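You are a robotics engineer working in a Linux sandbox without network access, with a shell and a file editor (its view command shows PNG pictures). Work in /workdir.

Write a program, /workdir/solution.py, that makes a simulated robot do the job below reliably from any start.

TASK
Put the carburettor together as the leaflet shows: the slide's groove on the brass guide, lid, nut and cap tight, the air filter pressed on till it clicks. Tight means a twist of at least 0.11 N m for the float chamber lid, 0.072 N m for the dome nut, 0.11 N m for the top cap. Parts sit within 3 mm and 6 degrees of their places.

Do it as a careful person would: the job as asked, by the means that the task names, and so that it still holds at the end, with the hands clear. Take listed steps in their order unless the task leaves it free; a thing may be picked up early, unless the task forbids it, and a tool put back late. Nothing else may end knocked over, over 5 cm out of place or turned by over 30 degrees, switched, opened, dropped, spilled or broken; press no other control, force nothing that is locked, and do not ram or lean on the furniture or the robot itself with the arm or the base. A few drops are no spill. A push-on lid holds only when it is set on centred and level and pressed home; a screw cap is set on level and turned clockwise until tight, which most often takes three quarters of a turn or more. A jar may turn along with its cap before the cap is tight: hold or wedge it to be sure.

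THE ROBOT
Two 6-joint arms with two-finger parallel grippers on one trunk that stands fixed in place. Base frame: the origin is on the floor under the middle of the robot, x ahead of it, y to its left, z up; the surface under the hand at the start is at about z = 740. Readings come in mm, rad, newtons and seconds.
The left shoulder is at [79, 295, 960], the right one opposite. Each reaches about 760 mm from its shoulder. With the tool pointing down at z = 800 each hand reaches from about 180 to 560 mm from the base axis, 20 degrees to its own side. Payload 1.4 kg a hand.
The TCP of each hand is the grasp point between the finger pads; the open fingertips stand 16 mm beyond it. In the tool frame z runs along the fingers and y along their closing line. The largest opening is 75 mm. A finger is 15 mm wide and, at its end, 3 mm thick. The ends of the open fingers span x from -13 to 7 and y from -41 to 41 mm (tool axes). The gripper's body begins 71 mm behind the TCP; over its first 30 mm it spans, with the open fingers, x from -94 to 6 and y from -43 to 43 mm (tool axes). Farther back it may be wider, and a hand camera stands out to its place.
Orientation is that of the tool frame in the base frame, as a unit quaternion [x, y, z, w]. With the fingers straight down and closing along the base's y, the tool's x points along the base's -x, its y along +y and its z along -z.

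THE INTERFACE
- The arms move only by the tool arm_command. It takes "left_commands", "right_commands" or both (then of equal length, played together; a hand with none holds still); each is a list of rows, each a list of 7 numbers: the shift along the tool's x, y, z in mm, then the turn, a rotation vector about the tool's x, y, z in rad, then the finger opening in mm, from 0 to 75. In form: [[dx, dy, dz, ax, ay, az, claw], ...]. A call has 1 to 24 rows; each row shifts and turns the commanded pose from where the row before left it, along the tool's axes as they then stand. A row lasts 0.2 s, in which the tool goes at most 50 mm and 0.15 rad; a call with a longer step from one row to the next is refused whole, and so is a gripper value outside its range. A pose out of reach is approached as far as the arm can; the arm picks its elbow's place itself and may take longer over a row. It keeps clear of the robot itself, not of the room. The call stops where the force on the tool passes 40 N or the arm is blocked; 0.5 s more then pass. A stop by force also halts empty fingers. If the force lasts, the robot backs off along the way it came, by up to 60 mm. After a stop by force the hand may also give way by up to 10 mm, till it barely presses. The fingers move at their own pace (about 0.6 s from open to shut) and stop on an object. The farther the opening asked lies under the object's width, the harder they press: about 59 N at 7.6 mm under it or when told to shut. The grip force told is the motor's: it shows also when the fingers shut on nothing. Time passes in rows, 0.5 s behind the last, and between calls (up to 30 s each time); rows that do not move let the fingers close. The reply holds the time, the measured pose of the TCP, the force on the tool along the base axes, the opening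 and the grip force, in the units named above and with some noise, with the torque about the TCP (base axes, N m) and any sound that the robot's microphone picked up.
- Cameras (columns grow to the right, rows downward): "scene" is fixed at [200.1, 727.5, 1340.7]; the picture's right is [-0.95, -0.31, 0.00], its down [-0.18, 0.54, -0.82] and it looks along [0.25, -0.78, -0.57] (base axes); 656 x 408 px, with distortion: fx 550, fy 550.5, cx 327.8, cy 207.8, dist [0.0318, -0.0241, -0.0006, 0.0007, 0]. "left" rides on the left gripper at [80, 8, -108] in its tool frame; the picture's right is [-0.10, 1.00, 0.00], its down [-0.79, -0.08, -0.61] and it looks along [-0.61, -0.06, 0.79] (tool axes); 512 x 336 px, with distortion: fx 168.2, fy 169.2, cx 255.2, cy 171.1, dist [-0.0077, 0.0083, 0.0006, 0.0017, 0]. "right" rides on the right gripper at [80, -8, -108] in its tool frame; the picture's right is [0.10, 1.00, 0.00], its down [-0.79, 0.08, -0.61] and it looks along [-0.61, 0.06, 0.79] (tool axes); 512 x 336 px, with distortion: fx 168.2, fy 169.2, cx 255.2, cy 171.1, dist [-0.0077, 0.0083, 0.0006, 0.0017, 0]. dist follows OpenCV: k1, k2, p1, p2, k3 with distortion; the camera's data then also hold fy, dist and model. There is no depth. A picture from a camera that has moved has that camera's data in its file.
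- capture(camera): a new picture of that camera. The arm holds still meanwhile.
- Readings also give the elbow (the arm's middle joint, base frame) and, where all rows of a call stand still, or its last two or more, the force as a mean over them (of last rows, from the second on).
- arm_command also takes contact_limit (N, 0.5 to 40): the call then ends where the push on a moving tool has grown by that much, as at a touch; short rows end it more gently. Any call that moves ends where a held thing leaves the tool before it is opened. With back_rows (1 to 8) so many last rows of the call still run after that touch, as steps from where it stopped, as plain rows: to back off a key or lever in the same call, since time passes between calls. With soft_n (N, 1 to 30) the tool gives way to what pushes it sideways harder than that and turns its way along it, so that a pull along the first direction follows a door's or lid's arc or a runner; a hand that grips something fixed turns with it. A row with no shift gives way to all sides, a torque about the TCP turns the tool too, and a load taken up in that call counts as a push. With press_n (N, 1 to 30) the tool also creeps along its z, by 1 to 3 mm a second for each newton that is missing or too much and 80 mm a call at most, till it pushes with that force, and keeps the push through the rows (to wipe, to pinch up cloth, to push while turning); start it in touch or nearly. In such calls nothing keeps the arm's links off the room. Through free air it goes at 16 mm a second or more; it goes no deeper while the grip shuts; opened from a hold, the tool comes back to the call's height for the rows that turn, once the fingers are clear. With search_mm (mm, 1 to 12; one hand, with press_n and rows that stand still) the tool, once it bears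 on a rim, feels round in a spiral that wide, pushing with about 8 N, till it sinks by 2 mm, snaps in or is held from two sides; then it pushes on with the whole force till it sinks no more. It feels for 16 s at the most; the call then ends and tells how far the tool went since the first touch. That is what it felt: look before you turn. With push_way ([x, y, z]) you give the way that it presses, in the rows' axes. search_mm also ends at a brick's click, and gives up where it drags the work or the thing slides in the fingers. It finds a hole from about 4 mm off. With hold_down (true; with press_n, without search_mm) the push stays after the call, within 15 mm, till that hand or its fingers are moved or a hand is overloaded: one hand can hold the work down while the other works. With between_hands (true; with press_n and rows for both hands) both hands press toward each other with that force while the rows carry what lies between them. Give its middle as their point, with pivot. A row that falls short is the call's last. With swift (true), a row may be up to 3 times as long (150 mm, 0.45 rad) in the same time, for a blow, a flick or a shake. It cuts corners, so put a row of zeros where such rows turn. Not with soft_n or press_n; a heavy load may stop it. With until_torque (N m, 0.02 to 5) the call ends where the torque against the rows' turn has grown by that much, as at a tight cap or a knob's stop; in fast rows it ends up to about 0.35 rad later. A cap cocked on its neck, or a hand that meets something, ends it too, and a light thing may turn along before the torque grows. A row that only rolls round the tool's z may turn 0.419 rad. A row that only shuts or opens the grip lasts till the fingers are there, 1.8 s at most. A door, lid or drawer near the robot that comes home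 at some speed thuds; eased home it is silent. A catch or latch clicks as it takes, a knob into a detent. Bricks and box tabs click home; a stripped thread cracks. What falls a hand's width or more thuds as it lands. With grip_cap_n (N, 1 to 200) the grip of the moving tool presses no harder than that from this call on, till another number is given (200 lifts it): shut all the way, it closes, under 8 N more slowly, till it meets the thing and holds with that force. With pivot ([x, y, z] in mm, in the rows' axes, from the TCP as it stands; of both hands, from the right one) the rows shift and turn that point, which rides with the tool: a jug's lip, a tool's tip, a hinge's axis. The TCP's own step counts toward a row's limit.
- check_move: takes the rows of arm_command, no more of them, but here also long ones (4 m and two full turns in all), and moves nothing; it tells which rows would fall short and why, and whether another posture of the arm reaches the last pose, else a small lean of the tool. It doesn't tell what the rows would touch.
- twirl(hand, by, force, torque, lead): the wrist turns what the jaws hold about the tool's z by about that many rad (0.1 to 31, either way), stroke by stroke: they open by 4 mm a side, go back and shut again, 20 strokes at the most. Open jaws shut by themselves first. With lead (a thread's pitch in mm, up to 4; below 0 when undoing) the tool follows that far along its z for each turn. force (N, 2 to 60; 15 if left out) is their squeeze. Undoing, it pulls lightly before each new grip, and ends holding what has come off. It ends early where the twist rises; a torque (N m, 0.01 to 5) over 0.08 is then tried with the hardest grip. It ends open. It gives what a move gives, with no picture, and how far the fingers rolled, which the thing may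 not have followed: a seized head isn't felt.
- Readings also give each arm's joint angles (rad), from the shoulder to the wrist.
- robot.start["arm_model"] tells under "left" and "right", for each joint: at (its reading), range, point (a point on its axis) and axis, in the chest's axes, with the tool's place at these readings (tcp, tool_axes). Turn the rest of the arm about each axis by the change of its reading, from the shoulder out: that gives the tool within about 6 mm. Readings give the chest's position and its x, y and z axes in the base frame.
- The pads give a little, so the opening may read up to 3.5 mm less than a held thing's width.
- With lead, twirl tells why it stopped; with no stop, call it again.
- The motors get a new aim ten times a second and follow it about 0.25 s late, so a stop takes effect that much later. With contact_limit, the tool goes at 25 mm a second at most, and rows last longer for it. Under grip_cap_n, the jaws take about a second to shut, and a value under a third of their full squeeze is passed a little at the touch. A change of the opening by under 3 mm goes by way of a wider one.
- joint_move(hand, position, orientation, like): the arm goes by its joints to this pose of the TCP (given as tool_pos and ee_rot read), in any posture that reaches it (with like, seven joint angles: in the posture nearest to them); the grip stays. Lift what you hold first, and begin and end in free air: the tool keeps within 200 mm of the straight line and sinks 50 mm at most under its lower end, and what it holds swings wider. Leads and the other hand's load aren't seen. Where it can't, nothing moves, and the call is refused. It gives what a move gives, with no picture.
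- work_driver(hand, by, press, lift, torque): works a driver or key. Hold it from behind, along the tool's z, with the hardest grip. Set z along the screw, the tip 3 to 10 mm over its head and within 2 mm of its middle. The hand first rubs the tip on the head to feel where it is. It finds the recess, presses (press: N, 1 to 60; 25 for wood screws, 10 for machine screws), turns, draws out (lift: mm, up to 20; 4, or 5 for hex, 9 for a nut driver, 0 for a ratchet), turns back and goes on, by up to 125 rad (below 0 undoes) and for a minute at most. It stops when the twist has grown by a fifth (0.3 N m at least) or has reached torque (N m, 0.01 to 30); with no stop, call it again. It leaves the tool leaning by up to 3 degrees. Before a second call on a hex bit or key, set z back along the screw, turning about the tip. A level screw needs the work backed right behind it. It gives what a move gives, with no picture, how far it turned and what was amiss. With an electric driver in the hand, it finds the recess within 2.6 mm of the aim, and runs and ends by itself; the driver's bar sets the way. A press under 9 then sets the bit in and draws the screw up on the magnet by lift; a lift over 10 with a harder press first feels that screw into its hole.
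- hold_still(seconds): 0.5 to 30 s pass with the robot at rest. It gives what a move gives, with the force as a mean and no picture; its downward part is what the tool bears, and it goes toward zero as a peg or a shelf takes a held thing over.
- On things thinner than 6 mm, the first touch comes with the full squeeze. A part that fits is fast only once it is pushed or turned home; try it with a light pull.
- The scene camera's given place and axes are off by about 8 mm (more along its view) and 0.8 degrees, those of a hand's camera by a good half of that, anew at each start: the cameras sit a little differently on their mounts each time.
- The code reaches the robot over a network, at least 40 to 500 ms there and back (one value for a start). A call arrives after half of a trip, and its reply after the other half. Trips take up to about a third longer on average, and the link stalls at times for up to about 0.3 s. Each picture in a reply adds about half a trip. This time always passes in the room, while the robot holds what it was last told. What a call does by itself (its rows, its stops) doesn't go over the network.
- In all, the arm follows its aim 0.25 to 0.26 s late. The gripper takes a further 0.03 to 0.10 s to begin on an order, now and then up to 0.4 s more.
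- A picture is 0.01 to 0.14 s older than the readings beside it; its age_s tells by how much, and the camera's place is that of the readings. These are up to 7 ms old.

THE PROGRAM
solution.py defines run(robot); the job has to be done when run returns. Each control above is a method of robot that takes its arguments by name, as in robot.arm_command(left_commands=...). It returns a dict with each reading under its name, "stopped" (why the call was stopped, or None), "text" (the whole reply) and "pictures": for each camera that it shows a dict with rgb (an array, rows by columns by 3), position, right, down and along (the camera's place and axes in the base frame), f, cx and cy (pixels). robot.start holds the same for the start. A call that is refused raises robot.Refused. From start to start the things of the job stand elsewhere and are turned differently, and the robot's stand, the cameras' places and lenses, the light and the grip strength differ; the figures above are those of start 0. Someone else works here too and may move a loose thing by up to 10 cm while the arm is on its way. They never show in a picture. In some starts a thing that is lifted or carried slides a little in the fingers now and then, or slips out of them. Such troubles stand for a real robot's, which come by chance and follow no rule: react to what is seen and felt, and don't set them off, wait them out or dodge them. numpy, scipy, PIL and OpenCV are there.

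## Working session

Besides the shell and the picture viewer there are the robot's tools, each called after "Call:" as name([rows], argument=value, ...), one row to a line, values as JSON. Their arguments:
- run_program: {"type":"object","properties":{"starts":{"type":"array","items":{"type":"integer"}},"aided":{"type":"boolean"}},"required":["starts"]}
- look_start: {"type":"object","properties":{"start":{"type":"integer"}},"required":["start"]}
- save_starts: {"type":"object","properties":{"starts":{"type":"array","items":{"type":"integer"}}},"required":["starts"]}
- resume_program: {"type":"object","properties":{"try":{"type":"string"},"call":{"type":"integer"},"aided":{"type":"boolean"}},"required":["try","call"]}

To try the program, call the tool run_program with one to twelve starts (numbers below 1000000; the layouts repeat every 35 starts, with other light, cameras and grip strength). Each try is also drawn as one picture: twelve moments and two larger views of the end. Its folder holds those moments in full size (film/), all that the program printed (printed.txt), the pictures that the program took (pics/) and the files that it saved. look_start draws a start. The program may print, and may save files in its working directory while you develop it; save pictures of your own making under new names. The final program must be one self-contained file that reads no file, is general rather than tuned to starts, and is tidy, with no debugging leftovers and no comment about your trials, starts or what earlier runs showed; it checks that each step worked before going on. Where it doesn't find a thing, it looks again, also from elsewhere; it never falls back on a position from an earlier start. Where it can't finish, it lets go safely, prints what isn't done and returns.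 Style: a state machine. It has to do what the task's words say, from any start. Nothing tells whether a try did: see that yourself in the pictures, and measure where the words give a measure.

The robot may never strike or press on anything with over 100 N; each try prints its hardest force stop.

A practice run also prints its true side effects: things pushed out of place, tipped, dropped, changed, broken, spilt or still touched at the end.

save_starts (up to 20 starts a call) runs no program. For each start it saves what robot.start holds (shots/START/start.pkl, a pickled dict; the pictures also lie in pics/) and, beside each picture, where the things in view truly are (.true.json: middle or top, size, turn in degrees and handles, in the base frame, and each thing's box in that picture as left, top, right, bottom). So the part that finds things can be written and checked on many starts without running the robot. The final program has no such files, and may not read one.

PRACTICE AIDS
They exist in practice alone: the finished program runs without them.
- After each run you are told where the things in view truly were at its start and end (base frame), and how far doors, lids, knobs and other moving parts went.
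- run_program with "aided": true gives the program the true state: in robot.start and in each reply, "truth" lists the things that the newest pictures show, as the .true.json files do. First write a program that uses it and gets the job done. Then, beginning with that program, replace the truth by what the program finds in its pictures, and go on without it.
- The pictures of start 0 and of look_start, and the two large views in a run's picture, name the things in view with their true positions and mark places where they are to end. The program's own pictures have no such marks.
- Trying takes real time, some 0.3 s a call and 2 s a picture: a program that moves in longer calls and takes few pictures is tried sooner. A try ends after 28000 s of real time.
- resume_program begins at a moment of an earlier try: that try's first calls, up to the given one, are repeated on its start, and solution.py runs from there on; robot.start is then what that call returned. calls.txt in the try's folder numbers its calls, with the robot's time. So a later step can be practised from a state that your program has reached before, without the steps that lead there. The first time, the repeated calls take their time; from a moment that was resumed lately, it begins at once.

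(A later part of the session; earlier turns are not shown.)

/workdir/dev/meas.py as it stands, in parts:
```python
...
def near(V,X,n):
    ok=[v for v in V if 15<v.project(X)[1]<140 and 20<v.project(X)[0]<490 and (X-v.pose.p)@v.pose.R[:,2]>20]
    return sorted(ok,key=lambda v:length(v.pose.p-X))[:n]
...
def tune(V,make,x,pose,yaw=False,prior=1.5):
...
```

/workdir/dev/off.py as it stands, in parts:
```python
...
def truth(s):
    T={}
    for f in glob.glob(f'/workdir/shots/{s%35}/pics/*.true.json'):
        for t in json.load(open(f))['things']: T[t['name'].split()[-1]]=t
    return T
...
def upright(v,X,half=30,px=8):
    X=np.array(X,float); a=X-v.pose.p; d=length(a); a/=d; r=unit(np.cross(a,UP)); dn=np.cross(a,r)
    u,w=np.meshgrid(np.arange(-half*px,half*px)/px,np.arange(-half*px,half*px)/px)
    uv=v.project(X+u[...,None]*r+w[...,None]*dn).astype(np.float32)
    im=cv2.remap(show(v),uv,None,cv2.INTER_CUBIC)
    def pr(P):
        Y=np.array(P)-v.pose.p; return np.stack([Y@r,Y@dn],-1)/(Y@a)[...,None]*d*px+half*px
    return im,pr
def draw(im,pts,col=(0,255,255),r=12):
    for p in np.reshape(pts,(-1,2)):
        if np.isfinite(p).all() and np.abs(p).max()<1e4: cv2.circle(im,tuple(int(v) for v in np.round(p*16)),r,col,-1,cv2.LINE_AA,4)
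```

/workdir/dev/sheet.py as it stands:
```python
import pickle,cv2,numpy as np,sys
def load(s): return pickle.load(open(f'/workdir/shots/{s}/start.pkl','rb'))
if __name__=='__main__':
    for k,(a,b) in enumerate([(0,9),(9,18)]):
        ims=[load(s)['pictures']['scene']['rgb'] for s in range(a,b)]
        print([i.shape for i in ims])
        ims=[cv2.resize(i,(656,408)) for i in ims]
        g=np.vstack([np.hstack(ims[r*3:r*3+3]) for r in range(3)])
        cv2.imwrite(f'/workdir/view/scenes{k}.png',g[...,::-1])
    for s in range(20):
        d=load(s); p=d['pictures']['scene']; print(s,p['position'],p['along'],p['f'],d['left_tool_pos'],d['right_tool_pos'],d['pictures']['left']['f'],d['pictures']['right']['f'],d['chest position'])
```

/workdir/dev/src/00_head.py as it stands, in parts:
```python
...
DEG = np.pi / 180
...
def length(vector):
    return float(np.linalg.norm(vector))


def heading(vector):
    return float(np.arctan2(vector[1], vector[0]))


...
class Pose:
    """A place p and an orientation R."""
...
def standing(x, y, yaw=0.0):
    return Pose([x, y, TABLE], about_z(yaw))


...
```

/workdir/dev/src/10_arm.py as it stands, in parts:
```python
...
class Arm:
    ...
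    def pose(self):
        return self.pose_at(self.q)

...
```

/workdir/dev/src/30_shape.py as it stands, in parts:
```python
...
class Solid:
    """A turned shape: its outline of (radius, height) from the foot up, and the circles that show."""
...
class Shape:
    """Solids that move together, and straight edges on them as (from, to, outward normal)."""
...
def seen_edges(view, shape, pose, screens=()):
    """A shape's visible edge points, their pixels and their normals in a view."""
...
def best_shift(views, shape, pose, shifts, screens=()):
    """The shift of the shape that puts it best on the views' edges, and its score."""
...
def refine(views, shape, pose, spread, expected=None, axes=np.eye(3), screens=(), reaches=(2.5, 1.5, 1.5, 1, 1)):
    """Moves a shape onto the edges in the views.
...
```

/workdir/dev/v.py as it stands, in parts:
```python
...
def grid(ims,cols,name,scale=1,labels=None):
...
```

```bash
cd /workdir && cat dev/src/20_view.py dev/src/30_shape.py
```

```text
# ---------------------------------------------------------------- pictures

def given_pose(picture):
    axes = np.array([picture["right"], picture["down"], picture["along"]]).T
    return Pose(picture["position"], Rotation.from_matrix(axes).as_matrix())


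def grey_of_gripper(picture):
    """The camera's colour cast, read off the grey gripper that is always in its picture."""
    colour = picture["rgb"][285:330, 225:285].reshape(-1, 3).mean(0) + 2
    return (colour / colour.mean()).astype(np.float32)


class View:
    """A picture without lens distortion and colour cast, with the place of its camera."""

    def __init__(self, picture, cast, pose):
        self.pose = pose
        self.K = np.array([[picture["f"], 0, picture["cx"]], [0, picture["fy"], picture["cy"]], [0, 0, 1]])
        self.size = picture["rgb"].shape[1::-1]
        maps = cv2.initUndistortRectifyMap(self.K, np.array(picture["dist"], float), None, self.K,
                                           self.size, cv2.CV_32FC1)
        rgb = cv2.remap(picture["rgb"].astype(np.float32), *maps, cv2.INTER_CUBIC)
        inside = cv2.remap(np.ones(maps[0].shape, np.uint8), *maps, cv2.INTER_NEAREST)
        self.valid = cv2.erode(inside, np.ones((5, 5), np.uint8), borderValue=0)
        self.rgb = (np.maximum(rgb, 0) + 2) / cast
        self.light = np.log(self.rgb @ np.float32([0.4, 0.45, 0.15]))
        smooth = np.log(blur(self.rgb, 0.8))
        self.red, self.yellow = smooth[..., 0] - smooth[..., 1], smooth[..., 1] - smooth[..., 2]
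        bench = (self.red > 0.13) & (self.red < 0.42) & (self.yellow > 0.08) & (self.yellow < 0.42)
        bench = cv2.morphologyEx(bench.astype(np.uint8), cv2.MORPH_OPEN, np.ones((3, 3), np.uint8))
        self.bench = cv2.morphologyEx(bench, cv2.MORPH_CLOSE, np.ones((3, 3), np.uint8)) & self.valid
        tones = blur(self.rgb @ np.float32([[0.35, 2, 0], [0.45, -2, 1.6], [0.2, 0, -1.6]]), 0.6)
        level = blur(tones[..., 0], 3)[..., None] + 15
        self.slopes = [cv2.Scharr(tones, -1, *way) / 32 / level for way in ((1, 0), (0, 1))]

    def clear_of_hand(self, points, pixels):
        return pixels[:, 1] < 150

    def project(self, points):
        local = (points - self.pose.p) @ self.pose.R
        return (local / np.maximum(local[..., 2:], 1.0)) @ self.K[:2].T

    def rays(self, pixels):
        """Unit rays through the pixels, in the camera's own axes."""
        return unit(np.c_[pixels, np.ones(len(pixels))] @ np.linalg.inv(self.K).T)

    def sample(self, image, pixels):
        pixels = np.asarray(pixels, np.float32)
        flat = pixels.reshape(-1, pixels.shape[-2], 2) if pixels.ndim > 2 else pixels[None]
        values = cv2.remap(image, flat, None, cv2.INTER_LINEAR)
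        return values.reshape(pixels.shape[:-1] + image.shape[2:])

    def from_above(self, image, corner, shape, height=TABLE, cell=1.0):
        """The image laid on a level plane; rows run along x and columns along y from corner."""
        plane = np.array([[0, cell, corner[0]], [cell, 0, corner[1]], [0, 0, height]])
        plane[:, 2] -= self.pose.p
        to_camera = self.pose.R.T @ plane
        flat = cv2.warpPerspective(image, self.K @ to_camera, shape[::-1],
                                   flags=cv2.INTER_LINEAR | cv2.WARP_INVERSE_MAP)
        a, b, c = to_camera[2]
        depth = (a * np.arange(shape[1]) + b * np.arange(shape[0])[:, None] + c).astype(np.float32)
        flat[depth < 10] = 0
        return flat, np.maximum(depth, 10)


class BenchMap:
    """The grain of mat and bench top at 1 mm a cell; it tells where a camera truly is."""

    CORNER, SHAPE, PATCH = np.array([100, -400]), (700, 800), 15

    def __init__(self):
        self.clear()

    def clear(self):
        self.total = np.zeros(self.SHAPE, np.float32)
        self.weight = np.zeros(self.SHAPE, np.float32)

    def grain(self, view):
        mask = cv2.erode(view.bench, np.ones((5, 5), np.uint8)).astype(np.float32)
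        both, depth = view.from_above(np.dstack([view.light, mask]), self.CORNER, self.SHAPE)
        coarse = np.sqrt(depth ** 3 / (view.pose.p[2] - TABLE)) / view.K[0, 0]
        mask = ((both[..., 1] > 0.99) & (coarse < 2.4)).astype(np.float32)
        light = both[..., 0] * mask
        detail = blur(light, 1) / (blur(mask, 1) + 1e-4) - blur(light, 4) / (blur(mask, 4) + 1e-4)
        return np.tanh(detail / 0.03) * mask, (mask / np.maximum(coarse, 0.8) ** 3).astype(np.float32)

    def add(self, view):
        grain, weight = self.grain(view)
        self.total += grain * weight
        self.weight += weight

    def match(self, view, reach):
        """Map cells that the view shows, and the camera's rays to them."""
        grain, weight = self.grain(view)
        known, half = self.total / (self.weight + 1e-6), self.PATCH
        shared = cv2.blur(((weight > 0) & (self.weight > 0)).astype(np.float32), (2 * half + 1,) * 2)
        cells, found = [], []
        for i, j in 48 + 16 * np.argwhere(shared[48:-48:16, 48:-48:16] > 0.6):
            wide = half + reach
            fit = cv2.matchTemplate(grain[i - wide:i + wide + 1, j - wide:j + wide + 1],
                                    known[i - half:i + half + 1, j - half:j + half + 1], cv2.TM_CCORR_NORMED)
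            a, b = np.unravel_index(fit.argmax(), fit.shape)
            if fit[a, b] < 0.4 or not (0 < a < 2 * reach and 0 < b < 2 * reach):
                continue
            n = fit[a - 1:a + 2, b - 1:b + 2].astype(float)
            mixed = (n[0, 2] + n[2, 0] - n[0, 0] - n[2, 2]) / 4
            bend = np.array([[2 * n[1, 1] - n[0, 1] - n[2, 1], mixed], [mixed, 2 * n[1, 1] - n[1, 0] - n[1, 2]]])
            if np.linalg.eigvalsh(bend)[0] > 0.02:
                fine = np.linalg.solve(bend, [(n[2, 1] - n[0, 1]) / 2, (n[1, 2] - n[1, 0]) / 2])
                cells.append([i, j])
                found.append(fine + [i + a - reach, j + b - reach])
        cells, found = (np.c_[np.reshape(c, (-1, 2)) + self.CORNER, np.full(len(c), TABLE)] for c in (cells, found))
        return cells, unit((found - view.pose.p) @ view.pose.R)

    def locate(self, view, reaches):
        """Moves the view to where it fits the map; returns how many patches agree."""
        expected, agree = view.pose, 0
        doubt = reaches[0] / 3
        for reach in reaches:
            cells, rays = self.match(view, reach)
            if len(cells) < 8:
                break
            for scale in np.geomspace(reach / 2, 0.4, 10):
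                miss, slope = ray_misses(view.pose.p, rays @ view.pose.R.T, cells)
                size = np.linalg.norm(miss, axis=1)
                weight = 1 / (1 + (size / scale) ** 2) / max(scale, 0.6)
                A = (slope * weight[:, None, None]).reshape(-1, 6)
                pull = A.T @ (miss * weight[:, None]).ravel() + expected.step_to(view.pose) / doubt ** 2
                view.pose = view.pose.stepped(-np.linalg.solve(A.T @ A + np.eye(6) / doubt ** 2, pull))
            agree = int((size < 0.3 + reaches[0] / 25).sum())
            agree *= agree > 0.3 * len(size)
        if agree < 12:
            view.pose = expected
            return 0
        return agree


def ray_misses(origins, rays, points):
    """By how much rays miss their points, and how that changes with a step of the camera."""
    to_point = points - origins
    distance = np.linalg.norm(to_point, axis=1)
    across = unit(np.cross(rays, [0.0, 1.0, 0.3]))
    basis = np.stack([across, np.cross(rays, across)], 1) * (LEVER / distance)[:, None, None]
    miss = np.einsum("nij,nj->ni", basis, to_point)
    basis = basis - miss[:, :, None] * (to_point / distance[:, None] ** 2)[:, None, :]
    return miss, -np.concatenate([basis, np.cross(to_point[:, None, :], basis) / LEVER], 2)


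# How far the joints' zeros and the camera's mount may be off, and how far a pose strays from the model.
ERROR_SPREAD = np.array([3, 5, 5, 12, 8, 8, 5, 5, 5, 1.5, 1.5, 1.5])
POSE_SPREAD = 0.8


def model_miss(view):
    """How far a view lies from its arm's model, and how that changes with the arm's errors."""
    arm = view.arm
    camera = arm.model_camera(view.q)
    tool, J = arm.jacobian(view.q + arm.offsets, camera.p)
    return camera.step_to(view.pose), -np.hstack([J / LEVER, np.kron(np.eye(2), tool.R)])


def adjust_bundle(views, arms, bench):
    """Fits the views' poses, the map's patches and the arms' errors to each other."""
    matches = [bench.match(view, 5) for view in views]
    owner = np.concatenate([np.full(len(cells), i) for i, (cells, _) in enumerate(matches)])
    spots, spot = np.unique(np.vstack([cells for cells, _ in matches]), axis=0, return_inverse=True)
    rays = np.vstack([rays for _, rays in matches])
    first_arm, first_spot = 6 * len(views), 6 * len(views) + 12 * len(arms)
    size = first_spot + 2 * len(spots)
    columns = np.c_[6 * owner[:, None] + np.arange(6), first_spot + 2 * spot.reshape(-1, 1) + np.arange(2)]
    index = (np.repeat(np.arange(2 * len(owner)), 8), np.repeat(columns, 2, 0).ravel())
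    for scale in (2.0, 1.0, 0.6, 0.4, 0.3, 0.3):
        origins, axes = np.array([v.pose.p for v in views]), np.array([v.pose.R for v in views])
        miss, slope = ray_misses(origins[owner], np.einsum("nij,nj->ni", axes[owner], rays), spots[spot.ravel()])
        weight = 1 / np.sqrt(1 + (miss ** 2).sum(1) / scale ** 2) / 0.4
        slope = np.concatenate([slope, -slope[:, :, :2]], 2) * weight[:, None, None]
        blocks = [sparse.coo_matrix((slope.ravel(), index), (2 * len(owner), size))]
        misses = [(miss * weight[:, None]).ravel()]
        for i, view in enumerate(views):
            block, at = np.zeros((6, size)), first_arm + 12 * arms.index(view.arm)
            off, block[:, at:at + 12] = model_miss(view)
            block[:, 6 * i:6 * i + 6] = np.eye(6)
            blocks.append(sparse.coo_matrix(block / POSE_SPREAD))
            misses.append(off / POSE_SPREAD)
        for k, arm in enumerate(arms):
            rows, values = arm_priors(arm)
            block = np.zeros((len(rows), size))
            block[:, first_arm + 12 * k:first_arm + 12 * k + 12] = rows
            blocks.append(sparse.coo_matrix(block))
            misses.append(values)
        A = sparse.vstack(blocks).tocsr()
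        step = -spsolve((A.T @ A + 1e-5 * sparse.eye(size)).tocsc(), A.T @ np.concatenate(misses))
        for i, view in enumerate(views):
            view.pose = view.pose.stepped(step[6 * i:6 * i + 6])
        for k, arm in enumerate(arms):
            arm.errors = arm.errors + step[first_arm + 12 * k:first_arm + 12 * k + 12]
        spots[:, :2] += step[first_spot:].reshape(-1, 2)
    bench.clear()
    for view in views:
        bench.add(view)


def arm_priors(arm):
    """What is known of an arm's errors without the map, as weighted rows and their misses."""
    return np.diag(1 / ERROR_SPREAD), arm.errors / ERROR_SPREAD


def refit_errors(arm, views):
    """Fits an arm's errors to those of its views whose poses the map gave."""
    for _ in range(2):
        rows, misses = arm_priors(arm)
        for view in views:
            off, slope = model_miss(view)
            weight = 1 / np.sqrt(POSE_SPREAD ** 2 + 0.1 * off @ off)
            rows, misses = np.vstack([rows, slope * weight]), np.r_[misses, off * weight]
        arm.errors = arm.errors - np.linalg.lstsq(rows, misses, rcond=None)[0]


def calibrate(views, arms, bench):
    """Builds the map from the views and learns both arms' errors; returns the views that fit."""
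    bench.clear()
    for view in views:
        view.pose = view.arm.model_camera(view.q)
    waiting = sorted(views, key=lambda view: -(bench.grain(view)[1] > 0).sum())
    placed = [waiting.pop(0)]
    bench.add(placed[0])
    for _ in range(3):
        for view in list(waiting):
            kin = [other for other in placed if other.arm is view.arm] or placed
            other = min(kin, key=lambda other: length(other.pose.step_to(view.pose)))
            view.pose = view.arm.model_camera(view.q)
            if other.arm is view.arm:
                view.pose = other.pose @ other.arm.model_camera(other.q).inverse() @ view.pose
            if bench.locate(view, (32, 16, 8)):
                waiting.remove(view)
                placed.append(view)
                bench.add(view)
                if len(placed) in (3, 7):
                    adjust_bundle(placed, arms, bench)
        adjust_bundle(placed, arms, bench)
    return placed


# ---------------------------------------------------------------- fitting outlines

class Solid:
    """A turned shape: its outline of (radius, height) from the foot up, and the circles that show."""

    def __init__(self, outline, rims=(), at=None, sides=True):
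        self.radii, self.heights = np.array(outline, float).T
        self.heights = self.heights + 1e-6 * np.arange(len(outline))
        self.rims, self.at, self.sides = rims, at or Pose(), sides

    def holds(self, points, margin=0.3):
        local = (points - self.at.p) @ self.at.R
        height = local[..., 2]
        return ((height > self.heights[0] + margin) & (height < self.heights[-1] - margin)
                & (np.hypot(local[..., 0], local[..., 1]) < np.interp(height, self.heights, self.radii) - margin))

    def edges(self, eye):
        """Points and tangents of the rims and of the outline as seen from eye."""
        eye = self.at.inverse()(eye)
        points, tangents = [np.zeros((0, 3))], [np.zeros((0, 3))]
        for radius, height in self.rims:
            angle = np.linspace(0, 2 * np.pi, int(12 + 2.6 * radius), endpoint=False)
            points.append(np.c_[radius * np.cos(angle), radius * np.sin(angle), np.full(len(angle), height)])
            tangents.append(np.c_[-np.sin(angle), np.cos(angle), 0 * angle])
        for i in range(len(self.radii) - 1 if self.sides else 0):
            out, up = np.diff(self.radii[i:i + 2])[0], np.diff(self.heights[i:i + 2])[0]
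            if up < 0.5:
                continue
            count = int(np.ceil(np.hypot(out, up) / 1.5))
            share = (np.arange(count) + 0.5) / count
            radius, height = self.radii[i] + out * share, self.heights[i] + up * share
            cosine = (radius + out / up * (eye[2] - height)) / max(np.hypot(*eye[:2]), 1e-6)
            radius, height, cosine = (values[np.abs(cosine) < 1] for values in (radius, height, cosine))
            for side in (-1, 1):
                angle = heading(eye) + side * np.arccos(cosine)
                points.append(np.c_[radius * np.cos(angle), radius * np.sin(angle), height])
                tangents.append(unit(np.c_[out * np.cos(angle), out * np.sin(angle), np.full(len(angle), up)]))
        return self.at(np.vstack(points)), np.vstack(tangents) @ self.at.R.T


class Shape:
    """Solids that move together, and straight edges on them as (from, to, outward normal)."""

    STEPS = np.array([0.7, 1.5, 2.5, 4, 6, 8, 11, 14, 18, 23, 29, 36, 44, 54, 66, 80])

    def __init__(self, solids, lines=()):
        self.solids, self.lines = solids, lines

    def hides(self, points, eye):
        probes = points[:, None] + unit(eye - points)[:, None] * self.STEPS[:, None]
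        return np.any([solid.holds(probes).any(1) for solid in self.solids], 0)

    def edges(self, eye):
        parts = [solid.edges(eye) for solid in self.solids]
        for start, end, normal in self.lines:
            start, end = np.array(start, float), np.array(end, float)
            if unit(eye - start) @ normal > 0.1:
                count = int(length(end - start) / 1.2) + 1
                parts.append((np.linspace(start, end, count), np.tile(unit(end - start), (count, 1))))
        points, tangents = (np.vstack(values) for values in zip(*parts))
        seen = ~self.hides(points, eye)
        return points[seen], tangents[seen]


def seen_edges(view, shape, pose, screens=()):
    """A shape's visible edge points, their pixels and their normals in a view."""
    points, tangents = shape.edges(pose.inverse()(view.pose.p))
    world = pose(points)
    pixels = view.project(world)
    along = unit(view.project(world + 0.2 * tangents @ pose.R.T) - pixels)
    seen = ((pixels > 3) & (pixels < np.array(view.size) - 4)).all(1) & ((world - view.pose.p) @ view.pose.R[:, 2] > 20)
    for screen, place in screens:
        seen &= ~screen.hides(place.inverse()(world), place.inverse()(view.pose.p))
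    if seen.any():
        seen[seen] = view.clear_of_hand(world[seen], pixels[seen])
    return points[seen], pixels[seen], np.c_[-along[seen, 1], along[seen, 0]]


def edge_strength(view, pixels, normals):
    """How sharply the colour changes across the normals, and along them."""
    slopes = view.sample(view.slopes[0], pixels), view.sample(view.slopes[1], pixels)
    x, y = normals[..., :1], normals[..., 1:]
    return (np.linalg.norm(slopes[0] * x + slopes[1] * y, axis=-1),
            np.linalg.norm(slopes[1] * x - slopes[0] * y, axis=-1))


def edge_score(view, pixels, normals):
    across, along = edge_strength(view, pixels, normals)
    return np.tanh(across / 0.1) - np.tanh(along / 0.1)


def best_shift(views, shape, pose, shifts, screens=()):
    """The shift of the shape that puts it best on the views' edges, and its score."""
    total, count = np.zeros(len(shifts)), 0
    for view in views:
        points, pixels, normals = seen_edges(view, shape, pose, screens)
        if len(points) > 10:
            total += edge_score(view, view.project(pose(points) + shifts[:, None]), normals).sum(1)
            count += len(points)
    return pose.shifted(shifts[total.argmax()]), total.max() / max(count, 60)


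def level_shifts(reach, cell=0.8):
    ticks = np.arange(-reach, reach + cell / 2, cell)
    return np.array([[x, y, 0] for x in ticks for y in ticks if x * x + y * y <= 1.1 * reach * reach])


def edge_misses(view, pixels, normals, reach):
    """How far along its normal each point's nearest clear edge lies, and how much it counts."""
    ticks = np.arange(-reach - 0.5, reach + 0.51, 0.25)
    across, along = edge_strength(view, pixels[:, None] + normals[:, None] * ticks[:, None], normals[:, None])
    middle = across[:, 1:-1]
    peak = (middle >= across[:, :-2]) & (middle > across[:, 2:]) & (middle > 1.3 * along[:, 1:-1])
    worth = peak * np.tanh(middle / 0.12) * np.exp(-0.5 * (ticks[1:-1] / reach) ** 2)
    row, at = np.arange(len(pixels)), worth.argmax(1) + 1
    before, top, after = across[row, at - 1], across[row, at], across[row, at + 1]
    fine = np.clip((after - before) / (2 * (2 * top - before - after) + 1e-9), -0.5, 0.5)
    return ticks[at] + 0.25 * fine, (worth.max(1) > 0) * np.tanh(top / 0.1)


LEVEL = (20, 20, 0, 0, 0, 0)              # a round thing that stands on a known height
LEVEL_TURNED = (20, 20, 0, 0, 0, 200)     # one whose turn shows as well


def refine(views, shape, pose, spread, expected=None, axes=np.eye(3), screens=(), reaches=(2.5, 1.5, 1.5, 1, 1)):
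    """Moves a shape onto the edges in the views.

    spread tells how far it may stray from expected along and about axes (turns times LEVER).
    Returns the pose and the share of its edge points that lie on edges."""
    expected = expected or pose
    freedom = np.kron(np.eye(2), axes) * np.array(spread, float)
    share = 0.0
    for reach in reaches:
        rows, misses, worths = [], [], []
        for view in views:
            points, pixels, normals = seen_edges(view, shape, pose, screens)
            if len(points) > 5:
                miss, worth = edge_misses(view, pixels, normals, reach)
                world = pose(points)
                slope = np.stack([((view.project(world + 0.1 * way) - pixels) * normals).sum(1) / 0.1
                                  for way in np.eye(3)], 1)
                rows.append(np.c_[slope, np.cross(world - pose.p, slope) / LEVER] @ freedom)
                misses.append(miss)
                worths.append(worth)
        if not rows:
            return pose, 0.0
        A, miss, worth = np.vstack(rows), np.concatenate(misses), np.concatenate(worths)
        strayed, step = np.linalg.pinv(freedom) @ expected.step_to(pose), np.zeros(6)
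        for _ in range(3):
            left = miss - A @ step
            weight = (worth / (1 + (left / (0.35 * reach)) ** 2) / 0.6 ** 2)[:, None]
            step = np.linalg.solve(A.T @ (weight * A) + np.eye(6), (weight * A).T @ miss - strayed)
        pose = pose.stepped(freedom @ step)
        share = float((worth * (np.abs(left) < 0.6)).sum() / max(len(left), 40))
    return pose, share
```

```bash
cd /workdir && cat dev/devlog.py dev/e4.py dev/off.py dev/v.py dev/meas.py
```

```text
import pickle, time as _time, traceback
np.set_printoptions(precision=2, suppress=True, linewidth=170)
class Logged:
    def __init__(s,robot): s._r=robot; s.start=robot.start; s.Refused=robot.Refused; s.log=[('start',{},robot.start)]; s.t0=_time.time()
    def __getattr__(s,n):
        def f(**k):
            o=getattr(s._r,n)(**k); s.log.append((n,k,o))
            x={a:b for a,b in o.items() if not a.startswith(('left_','right_','chest','left joints','right joints')) and a not in('text','time','pictures','truth','taken') and b}
            if x: print('  [%d] %s'%(len(s.log)-1,n),x)
            return o
        return f
    def save(s):
        pickle.dump(s.log,open('log.pkl','wb')); print('calls',len(s.log)-1,'pics',sum(n=='capture' for n,_,_ in s.log),'real %.0f s'%(_time.time()-s.t0),'cpu %.0f'%_time.process_time())
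SURVEY=[(300,80,880,-10,0),(400,120,870,-55,10),(480,110,880,10,25),(380,60,870,45,-5),(520,20,880,-25,35),(340,20,850,-85,15)]
def run(robot):
    robot=Logged(robot); link=Link(robot); arms=[Arm(link,s) for s in('left','right')]
    try:
        def park(a):
            sg=np.sign(a.base[1]); P=Pose([230,sg*300,980],tool_axes(0)); a.swing(a.solve(P,a.seed_for(P)))
        park(arms[1])
        for a in arms:
            sg=np.sign(a.base[1])
            for x,y,z,yaw,lean in SURVEY:
                P=Pose([x,sg*y,z],tool_axes(sg*yaw*DEG,lean*DEG)); q=a.solve(P,a.seed_for(P))
                if q is None: print('no',x,y); continue
                a.swing(q); robot.log[-1][2]['aim']=a.aim.copy(); robot.log[-1][2]['want']=q
                link.call('capture',camera=a.side)
            park(a)
        link.call('capture',camera='scene')
    finally: robot.save()
import sys,glob,pickle,json,time; sys.path.insert(0,'/workdir/dev')
from v import grid,log,pics
for f in sorted(glob.glob('/workdir/dev/src/*.py')): exec(compile(open(f).read(),f,'exec'))
np.set_printoptions(precision=2, suppress=True, linewidth=170)
SURV=[0,1,9,13,16,17,19,20,21,23,31,33]
def truth(s):
    T={}
    for f in glob.glob(f'/workdir/shots/{s%35}/pics/*.true.json'):
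        for t in json.load(open(f))['things']: T[t['name'].split()[-1]]=t
    return T
class FakeRobot:
    def __init__(s,L): s.start=L[0][2]
def load_views(L,sides=('left','right')):
    link=Link(FakeRobot(L)); arms={s:Arm(link,s) for s in sides}; cast={s:grey_of_gripper(L[0][2]['pictures'][s]) for s in arms}; V=[]
    for i,(n,k,o) in enumerate(L):
        if 'left_tool_pos' in o: link.readings=o
        if n=='capture' and k['camera'] in arms:
            a=arms[k['camera']]; v=View(o['pictures'][a.side],cast[a.side],a.model_camera(a.q)); v.arm=a; v.q=a.q; v.i=i; v.opening=a.opening; V.append(v)
    return list(arms.values()),V
def show(v): return np.clip(255*(v.rgb/255)**.75,0,255).astype(np.uint8)
def upright(v,X,half=30,px=8):
    X=np.array(X,float); a=X-v.pose.p; d=length(a); a/=d; r=unit(np.cross(a,UP)); dn=np.cross(a,r)
    u,w=np.meshgrid(np.arange(-half*px,half*px)/px,np.arange(-half*px,half*px)/px)
    uv=v.project(X+u[...,None]*r+w[...,None]*dn).astype(np.float32)
    im=cv2.remap(show(v),uv,None,cv2.INTER_CUBIC)
    def pr(P):
        Y=np.array(P)-v.pose.p; return np.stack([Y@r,Y@dn],-1)/(Y@a)[...,None]*d*px+half*px
    return im,pr
def draw(im,pts,col=(0,255,255),r=12):
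    for p in np.reshape(pts,(-1,2)):
        if np.isfinite(p).all() and np.abs(p).max()<1e4: cv2.circle(im,tuple(int(v) for v in np.round(p*16)),r,col,-1,cv2.LINE_AA,4)
import pickle,cv2,numpy as np,sys,glob
def log(run):
    g=glob.glob(f'/workdir/runs/{run}*/log.pkl' if not run.endswith('/') else f'/workdir/runs/{run}log.pkl'); return pickle.load(open(sorted(g)[0],'rb'))
def pics(L):
    return [(i,c,p) for i,(n,k,o) in enumerate(L) for c,p in o.get('pictures',{}).items()]
def grid(ims,cols,name,scale=1,labels=None):
    ims=[cv2.resize(np.ascontiguousarray(i),None,fx=scale,fy=scale,interpolation=cv2.INTER_CUBIC) if scale!=1 else i.copy() for i in ims]
    H=max(i.shape[0] for i in ims); W=max(i.shape[1] for i in ims)
    rows=(len(ims)+cols-1)//cols
    g=np.zeros((rows*H,cols*W,3),np.uint8)
    for k,i in enumerate(ims):
        if labels: cv2.putText(i,str(labels[k]),(3,14),0,0.5,(255,255,0),1,cv2.LINE_AA)
        g[k//cols*H:k//cols*H+i.shape[0],k%cols*W:k%cols*W+i.shape[1]]=i
    cv2.imwrite(f'/workdir/view/{name}.png',g[...,::-1])
exec(open('/workdir/dev/off.py').read())
from scipy.optimize import least_squares
def near(V,X,n):
    ok=[v for v in V if 15<v.project(X)[1]<140 and 20<v.project(X)[0]<490 and (X-v.pose.p)@v.pose.R[:,2]>20]
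    return sorted(ok,key=lambda v:length(v.pose.p-X))[:n]
def overlay(V,shape,pose,X,half,px,n=5):
    out=[]
    for v in V[:n]:
        im,pr=upright(v,X,half,px); draw(im,pr(pose(seen_edges(v,shape,pose)[0]))); out.append(im)
    return out+[np.zeros((8,8,3),np.uint8)]*(n-len(out))
def tune(V,make,x,pose,yaw=False,prior=1.5):
    x=np.array(x,float); x0=x.copy(); n=len(x)
    for reach in(2,1.5,1.5,1,1):
        pose,sh=refine(V,make(x),pose,LEVEL_TURNED if yaw else LEVEL,reaches=(reach,)); A=[];B=[]
        for v in V:
            pts,px,nr=seen_edges(v,make(x),pose)
            if len(pts)<6: continue
            m,w=edge_misses(v,px,nr,reach); w=np.sqrt(w/(1+(m/.5)**2)); J=np.zeros((len(pts),n+2)); eye=pose.inverse()(v.pose.p)
            for k in range(n):
                y=x.copy(); y[k]+=1e-3; q=make(y).edges(eye)[0]; d=np.linalg.norm(pts[:,None]-q,axis=2); j=d.argmin(1)
                J[:,k]=((v.project(pose(q[j]))-px)*nr).sum(1)/1e-3*(d.min(1)<.01)
            for k in range(2): J[:,n+k]=((v.project(pose(pts)+np.eye(3)[k]*1e-3)-px)*nr).sum(1)/1e-3
            A.append(J*w[:,None]);B.append(m*w)
        A.append(np.eye(n+2)[:n]/prior);B.append((x0-x)/prior); d=np.linalg.lstsq(np.vstack(A),np.concatenate(B),rcond=None)[0]; x+=d[:n]; pose=pose.shifted([*d[n:],0])
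    return x,pose,sh
ALONG_Y=turn([-np.pi/2,0,0]); ALONG_X=turn([0,np.pi/2,0])
MK={
'body':(lambda x:Shape([Solid([(x[0],0),(x[0],x[2])],[(x[0],x[2]),(x[1],x[2]),(x[0],0)],Pose([-x[3],0,0])),Solid([(x[7],0),(x[7],5),(x[4],14),(x[4],x[6])],[(x[4],x[6]),(x[5],x[6]),(x[7],0)]),
   Solid([(x[9],-30),(x[9],-22),(x[10],-22),(x[10],22),(x[11],22),(x[11],29)],[(x[9],-x[12]),(x[10],-22),(x[11],22),(x[11],29)],Pose([0,0,x[8]],ALONG_Y))]),[20,15.5,54,42,14,9,76,16,33,12.5,13.5,15,30],(17,0),50),
'float':(lambda x:Shape([Solid([(x[0],0),(x[0],x[1]),(x[2],x[3]),(1,x[3]),(1,36)],[(x[0],x[4]),(x[0],x[1]),(x[2],x[3])])]),[13.8,23,11,26,1],(0,0),25),
'slide':(lambda x:Shape([Solid([(x[0],0),(x[0],x[1]),(x[2],x[1]),(x[2],33)],[(x[0],0),(x[0],x[1])])]),[8.5,30,2.7],(0,0),25),
'lid':(lambda x:Shape([Solid([(15,0),(15,x[1]),(x[0],x[1]),(x[0],x[2]),(x[3],x[2]),(x[3],x[4]),(x[5],x[4]),(x[5],34)],[(x[0],x[1]),(x[0],x[2]),(x[3],x[4]),(x[5],34)])]),[20.6,6,14,8.5,15,4],(0,0),25),
'union':(lambda x:Shape([Solid([(x[0],0),(x[0],x[1]),(x[2],x[3])],[(x[0],0),(x[0],x[1]),(x[4],x[3])]),Solid([(x[5],8),(x[5],23)],[],Pose([0,0,x[6]],ALONG_X))]),[9,10,8,11,4.3,2.8,5.5],(-7,0),25),
'nut':(lambda x:Shape([Solid([(x[0],0),(x[0],x[1])]+[(x[2]*np.cos(a),16-x[2]+x[2]*np.sin(a)) for a in np.radians([0,15,30,45,60,75,90])],[(x[0],0)])]),[7.6,9,6.4],(0,0),25),
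'cap':(lambda x:Shape([Solid([(x[0],0),(x[0],x[1]),(x[2],14),(x[3],18),(4,x[4]),(3.5,x[4]),(3.5,25),(2.2,25),(2.2,29)],[(x[0],0),(x[0],x[1])])]),[17,10,15,10,20],(0,0),25),
'filter':(lambda x:Shape([Solid([(17,0),(17,x[1]),(x[0],x[1]),(x[0],x[1]+1.2),(x[2],x[1]+1.2),(x[2],x[3]-1),(x[0],x[3]-1),(x[0],x[3]),(12,27.3),(0,28)],[(x[0],x[1]),(x[0],x[3]-.5)])]),[24.5,10,23,25],(0,0),33.3334),
'spring':(lambda x:Shape([Solid([(x[0],0),(x[0],30)],[(x[0]-.5,0),(x[0]-.5,30)])]),[6.5],(0,0),25)}
if __name__=='__main__':
    V=pickle.load(open('/workdir/dev/views0.pkl','rb')); T=truth(0); ims=[]; est=[];tr=[]
    for n,(mk,x,off,half) in MK.items():
        t=T[n]; pose=standing(*t['centre'][:2],t['yaw']*DEG)@Pose([*off,0]); X=np.array(t['centre']); W=near(V,X,9); p0=pose.p
        pose,sc=best_shift(W,mk(x),pose,level_shifts(16)); x,pose,sh=tune(W,mk,x,pose,n in('body','union'))
        print(n,len(W),x,pose.p-p0,'yaw %.1f sc %.2f share %.2f'%(pose.yaw/DEG,sc,sh)); X=X+pose.p-p0; est.append(pose.p[:2]); tr.append(p0[:2])
        ims+=overlay(W,mk(x),pose,X,half,160/half,4)
    z=np.array(est)@[1,1j]; w=np.array(tr)@[1,1j]; a=np.vdot(w-w.mean(),z-z.mean())/np.vdot(w-w.mean(),w-w.mean()); print('scale',abs(a),np.angle(a),z-z.mean()-a*(w-w.mean()))
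    grid([i[:320,:320] for i in ims[:20]],4,'a'); grid([i[:320,:320] for i in ims[20:]],4,'b')
```

View /workdir/start0/pics/000_scene.png

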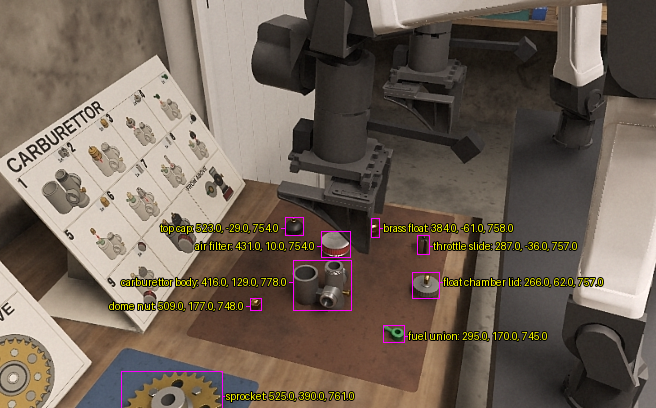

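```bash
cd /workdir && ls view runs start0 start0/pics shots/0 shots/0/pics && cat shots/0/pics/*scene.true.json | head -c 4000
```

```text
runs:
002_start1
004_start0
005_start0
006_start0
007_start0
007_start1
007_start13
007_start16
007_start17
007_start19
007_start20
007_start21
007_start23
007_start31
007_start33
007_start9

shots/0:
pics
start.pkl

shots/0/pics:
000_left.json
000_left.png
000_left.true.json
000_right.json
000_right.png
000_right.true.json
000_scene.json
000_scene.png
000_scene.true.json

start0:
pics

start0/pics:
000_left.json
000_left.png
000_right.json
000_right.png
000_scene.json
000_scene.png

view:
a.png
b.png
scenes0.png
scenes1.png
{"time_s": 0.0, "things": [{"name": "carburettor body", "centre": [416.0, 129.0, 778.0], "size": [90.0, 60.0, 76.0], "yaw": 180.0, "tilt": 0, "foot_top_z": [740.0, 816.0], "box": [293, 260, 351, 310]}, {"name": "brass float", "centre": [384.0, -61.0, 758.0], "size": [28.0, 28.0, 36.0], "yaw": 13.0, "tilt": 0, "foot_top_z": [740.0, 776.0], "box": [371, 218, 379, 237]}, {"name": "fuel union", "centre": [295.0, 170.0, 745.0], "size": [32.0, 18.0, 11.0], "yaw": 158.0, "tilt": 0, "foot_top_z": [740.0, 751.0], "box": [383, 325, 404, 342]}, {"name": "throttle slide", "centre": [287.0, -36.0, 757.0], "size": [17.0, 17.0, 34.0], "yaw": 119.0, "tilt": 0, "foot_top_z": [740.0, 774.0], "box": [417, 235, 429, 254]}, {"name": "slide spring", "centre": [496.0, -111.0, 755.0], "size": [13.0, 13.0, 30.0], "yaw": -169.0, "tilt": 0, "foot_top_z": [740.0, 770.0]}, {"name": "float chamber lid", "centre": [266.0, 62.0, 757.0], "size": [42.0, 42.0, 34.0], "yaw": 159.0, "tilt": 0, "foot_top_z": [740.0, 774.0], "box": [412, 272, 439, 298]}, {"name": "dome nut", "centre": [509.0, 177.0, 748.0], "size": [16.0, 14.0, 16.0], "yaw": 75.0, "tilt":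 0, "foot_top_z": [740.0, 756.0], "box": [250, 298, 261, 310]}, {"name": "top cap", "centre": [523.0, -29.0, 754.0], "size": [34.0, 34.0, 29.0], "yaw": -26.0, "tilt": 0, "foot_top_z": [740.0, 769.0], "box": [285, 217, 303, 235]}, {"name": "air filter", "centre": [431.0, 10.0, 754.0], "size": [49.0, 49.0, 28.0], "yaw": -180.0, "tilt": 0, "foot_top_z": [740.0, 768.0], "box": [321, 231, 350, 257]}, {"name": "sprocket", "centre": [525.0, 390.0, 761.0], "size": [119.0, 119.0, 42.0], "yaw": -70.0, "tilt": 0, "foot_top_z": [740.0, 782.0], "box": [121, 371, 222, 417]}, {"name": "wheel hub", "centre": [525.0, 555.0, 768.0], "size": [132.0, 132.0, 56.0], "yaw": -90.0, "tilt": 0, "foot_top_z": [740.0, 796.0]}]}
```

```bash
cd /workdir && cat dev/leaf.py; cat > dev/t9.py <<'E'
exec(open('/workdir/dev/meas.py').read().split("if __name__")[0])
V=pickle.load(open('/workdir/dev/views0.pkl','rb')); T=truth(0)
t=T['body']; X=np.array(t['centre']); W=near(V,X,12)
print([(v.i,round(length(v.pose.p-X))) for v in W])
grid([upright(v,X,60,3.3)[0] for v in W],4,'a')
E
python dev/t9.py
```

```text
import sys; sys.path.insert(0,'/workdir/dev')
from sheet import *
im=load(3)['pictures']['scene']['rgb']
cv2.imwrite('view/a.png',cv2.resize(im[30:360,370:656],None,fx=4,fy=4,interpolation=cv2.INTER_CUBIC)[...,::-1])
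im=load(0)['pictures']['scene']['rgb']
cv2.imwrite('view/b.png',cv2.resize(im[50:340,0:460],None,fx=4,fy=4,interpolation=cv2.INTER_CUBIC)[...,::-1])
[(29, 126), (37, 134), (33, 138), (21, 144), (23, 150), (240, 157), (25, 160), (17, 161), (42, 164), (19, 165), (232, 188), (10, 198)]
```

View /workdir/view/a.png

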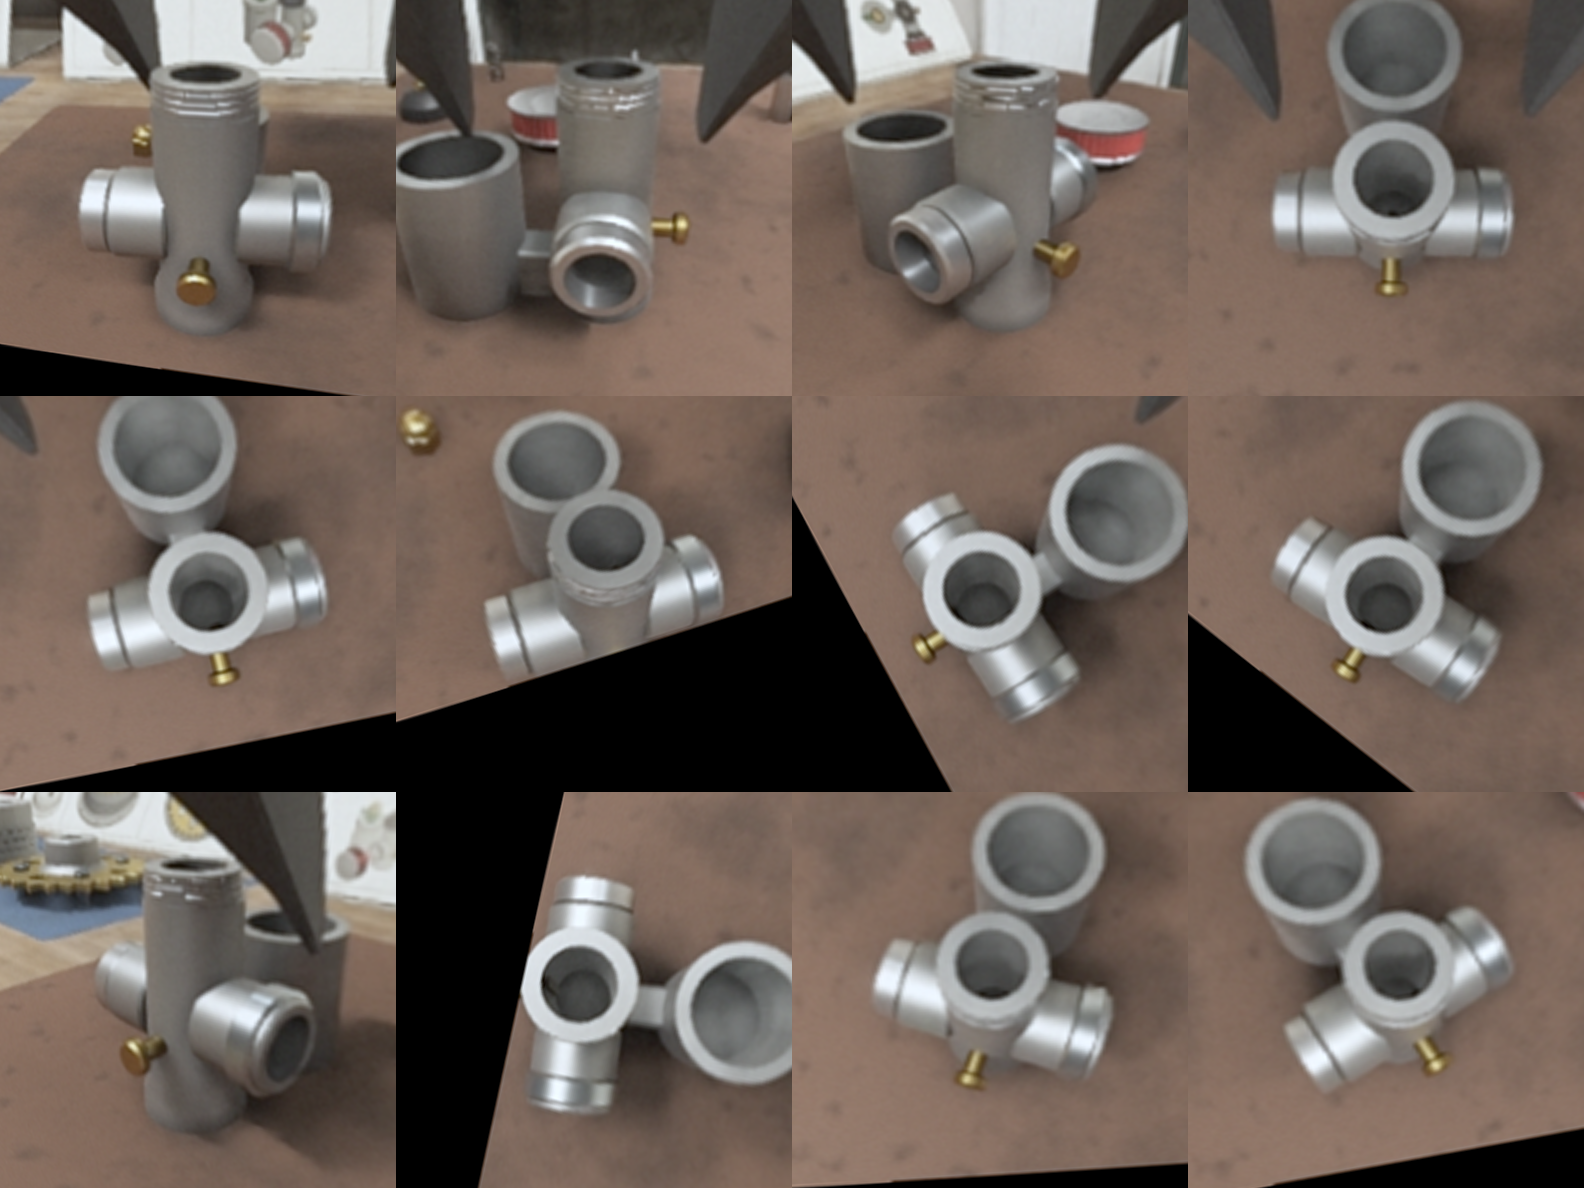

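```bash
cd /workdir && cat > dev/t9.py <<'E'
exec(open('/workdir/dev/meas.py').read().split("if __name__")[0])
V=pickle.load(open('/workdir/dev/views0.pkl','rb')); T=truth(0)
t=T['body']; X=np.array(t['centre']); W=near(V,X,16)
P=standing(*t['centre'][:2],t['yaw']*DEG)@Pose([17,0,0])
ring=lambda a,b:Shape([Solid([(a,-3),(a,0)],[(a,0),(b,0)],sides=False)])
sh3=np.array([[x,y,z] for x in np.arange(-14,14.1,1) for y in np.arange(-14,14.1,1) for z in np.arange(-6,6.1,1.)])
res={}
for n,(a,b,at) in {'tower':(13.8,8.9,[0,0,76]),'ch':(19.5,15.2,[-43,0,51])}.items():
    p,sc=best_shift(W[:9],ring(a,b),P@Pose(at),sh3)
    for it in range(3):
        p,sh=refine(W,ring(a,b),p,(20,20,20,0,0,0))
        x,p,sh=tune(W,lambda x:ring(*x),[a,b],p); a,b=x
    print(n,p.p,x,sc,sh); res[n]=p
d=res['ch'].p-res['tower'].p; print(d,length(d[:2]),heading(-d)/DEG)
P=standing(*res['tower'].p[:2],heading(-d))
pickle.dump(P,open('dev/bodyP.pkl','wb'))
ims=[]
for v in [W[i] for i in (0,1,2,3,8,9)]:
    im,pr=upright(v,P([-15,0,38]),55,4.8)
    for y in(-30,-22,22,30):
        a=np.linspace(0,2*np.pi,60); draw(im,pr(P(np.c_[13*np.cos(a),0*a+y,34+13*np.sin(a)])),r=10)
    draw(im,pr(P([[20,0,z] for z in(20,25,30,35)]+[[28,0,z] for z in(20,25,30,35)])),(255,0,0),24)
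    for k,(a,b) in{'tower':(13.8,8.9),'ch':(19.5,15.2)}.items(): draw(im,pr(res[k](seen_edges(v,ring(a,b),res[k])[0])),(0,255,0),10)
    ims.append(im)
grid(ims,3,'a')
E
python dev/t9.py
```

```text
tower [412.56 127.47 816.29] [13.58  8.88] 0.6336115809492989 0.8099148796954635
ch [458.91 126.7  790.05] [19.9  15.41] 0.43244408095675324 0.8567340144981347
[ 46.35  -0.77 -26.24] 46.3571042172356 179.0504575251459
```

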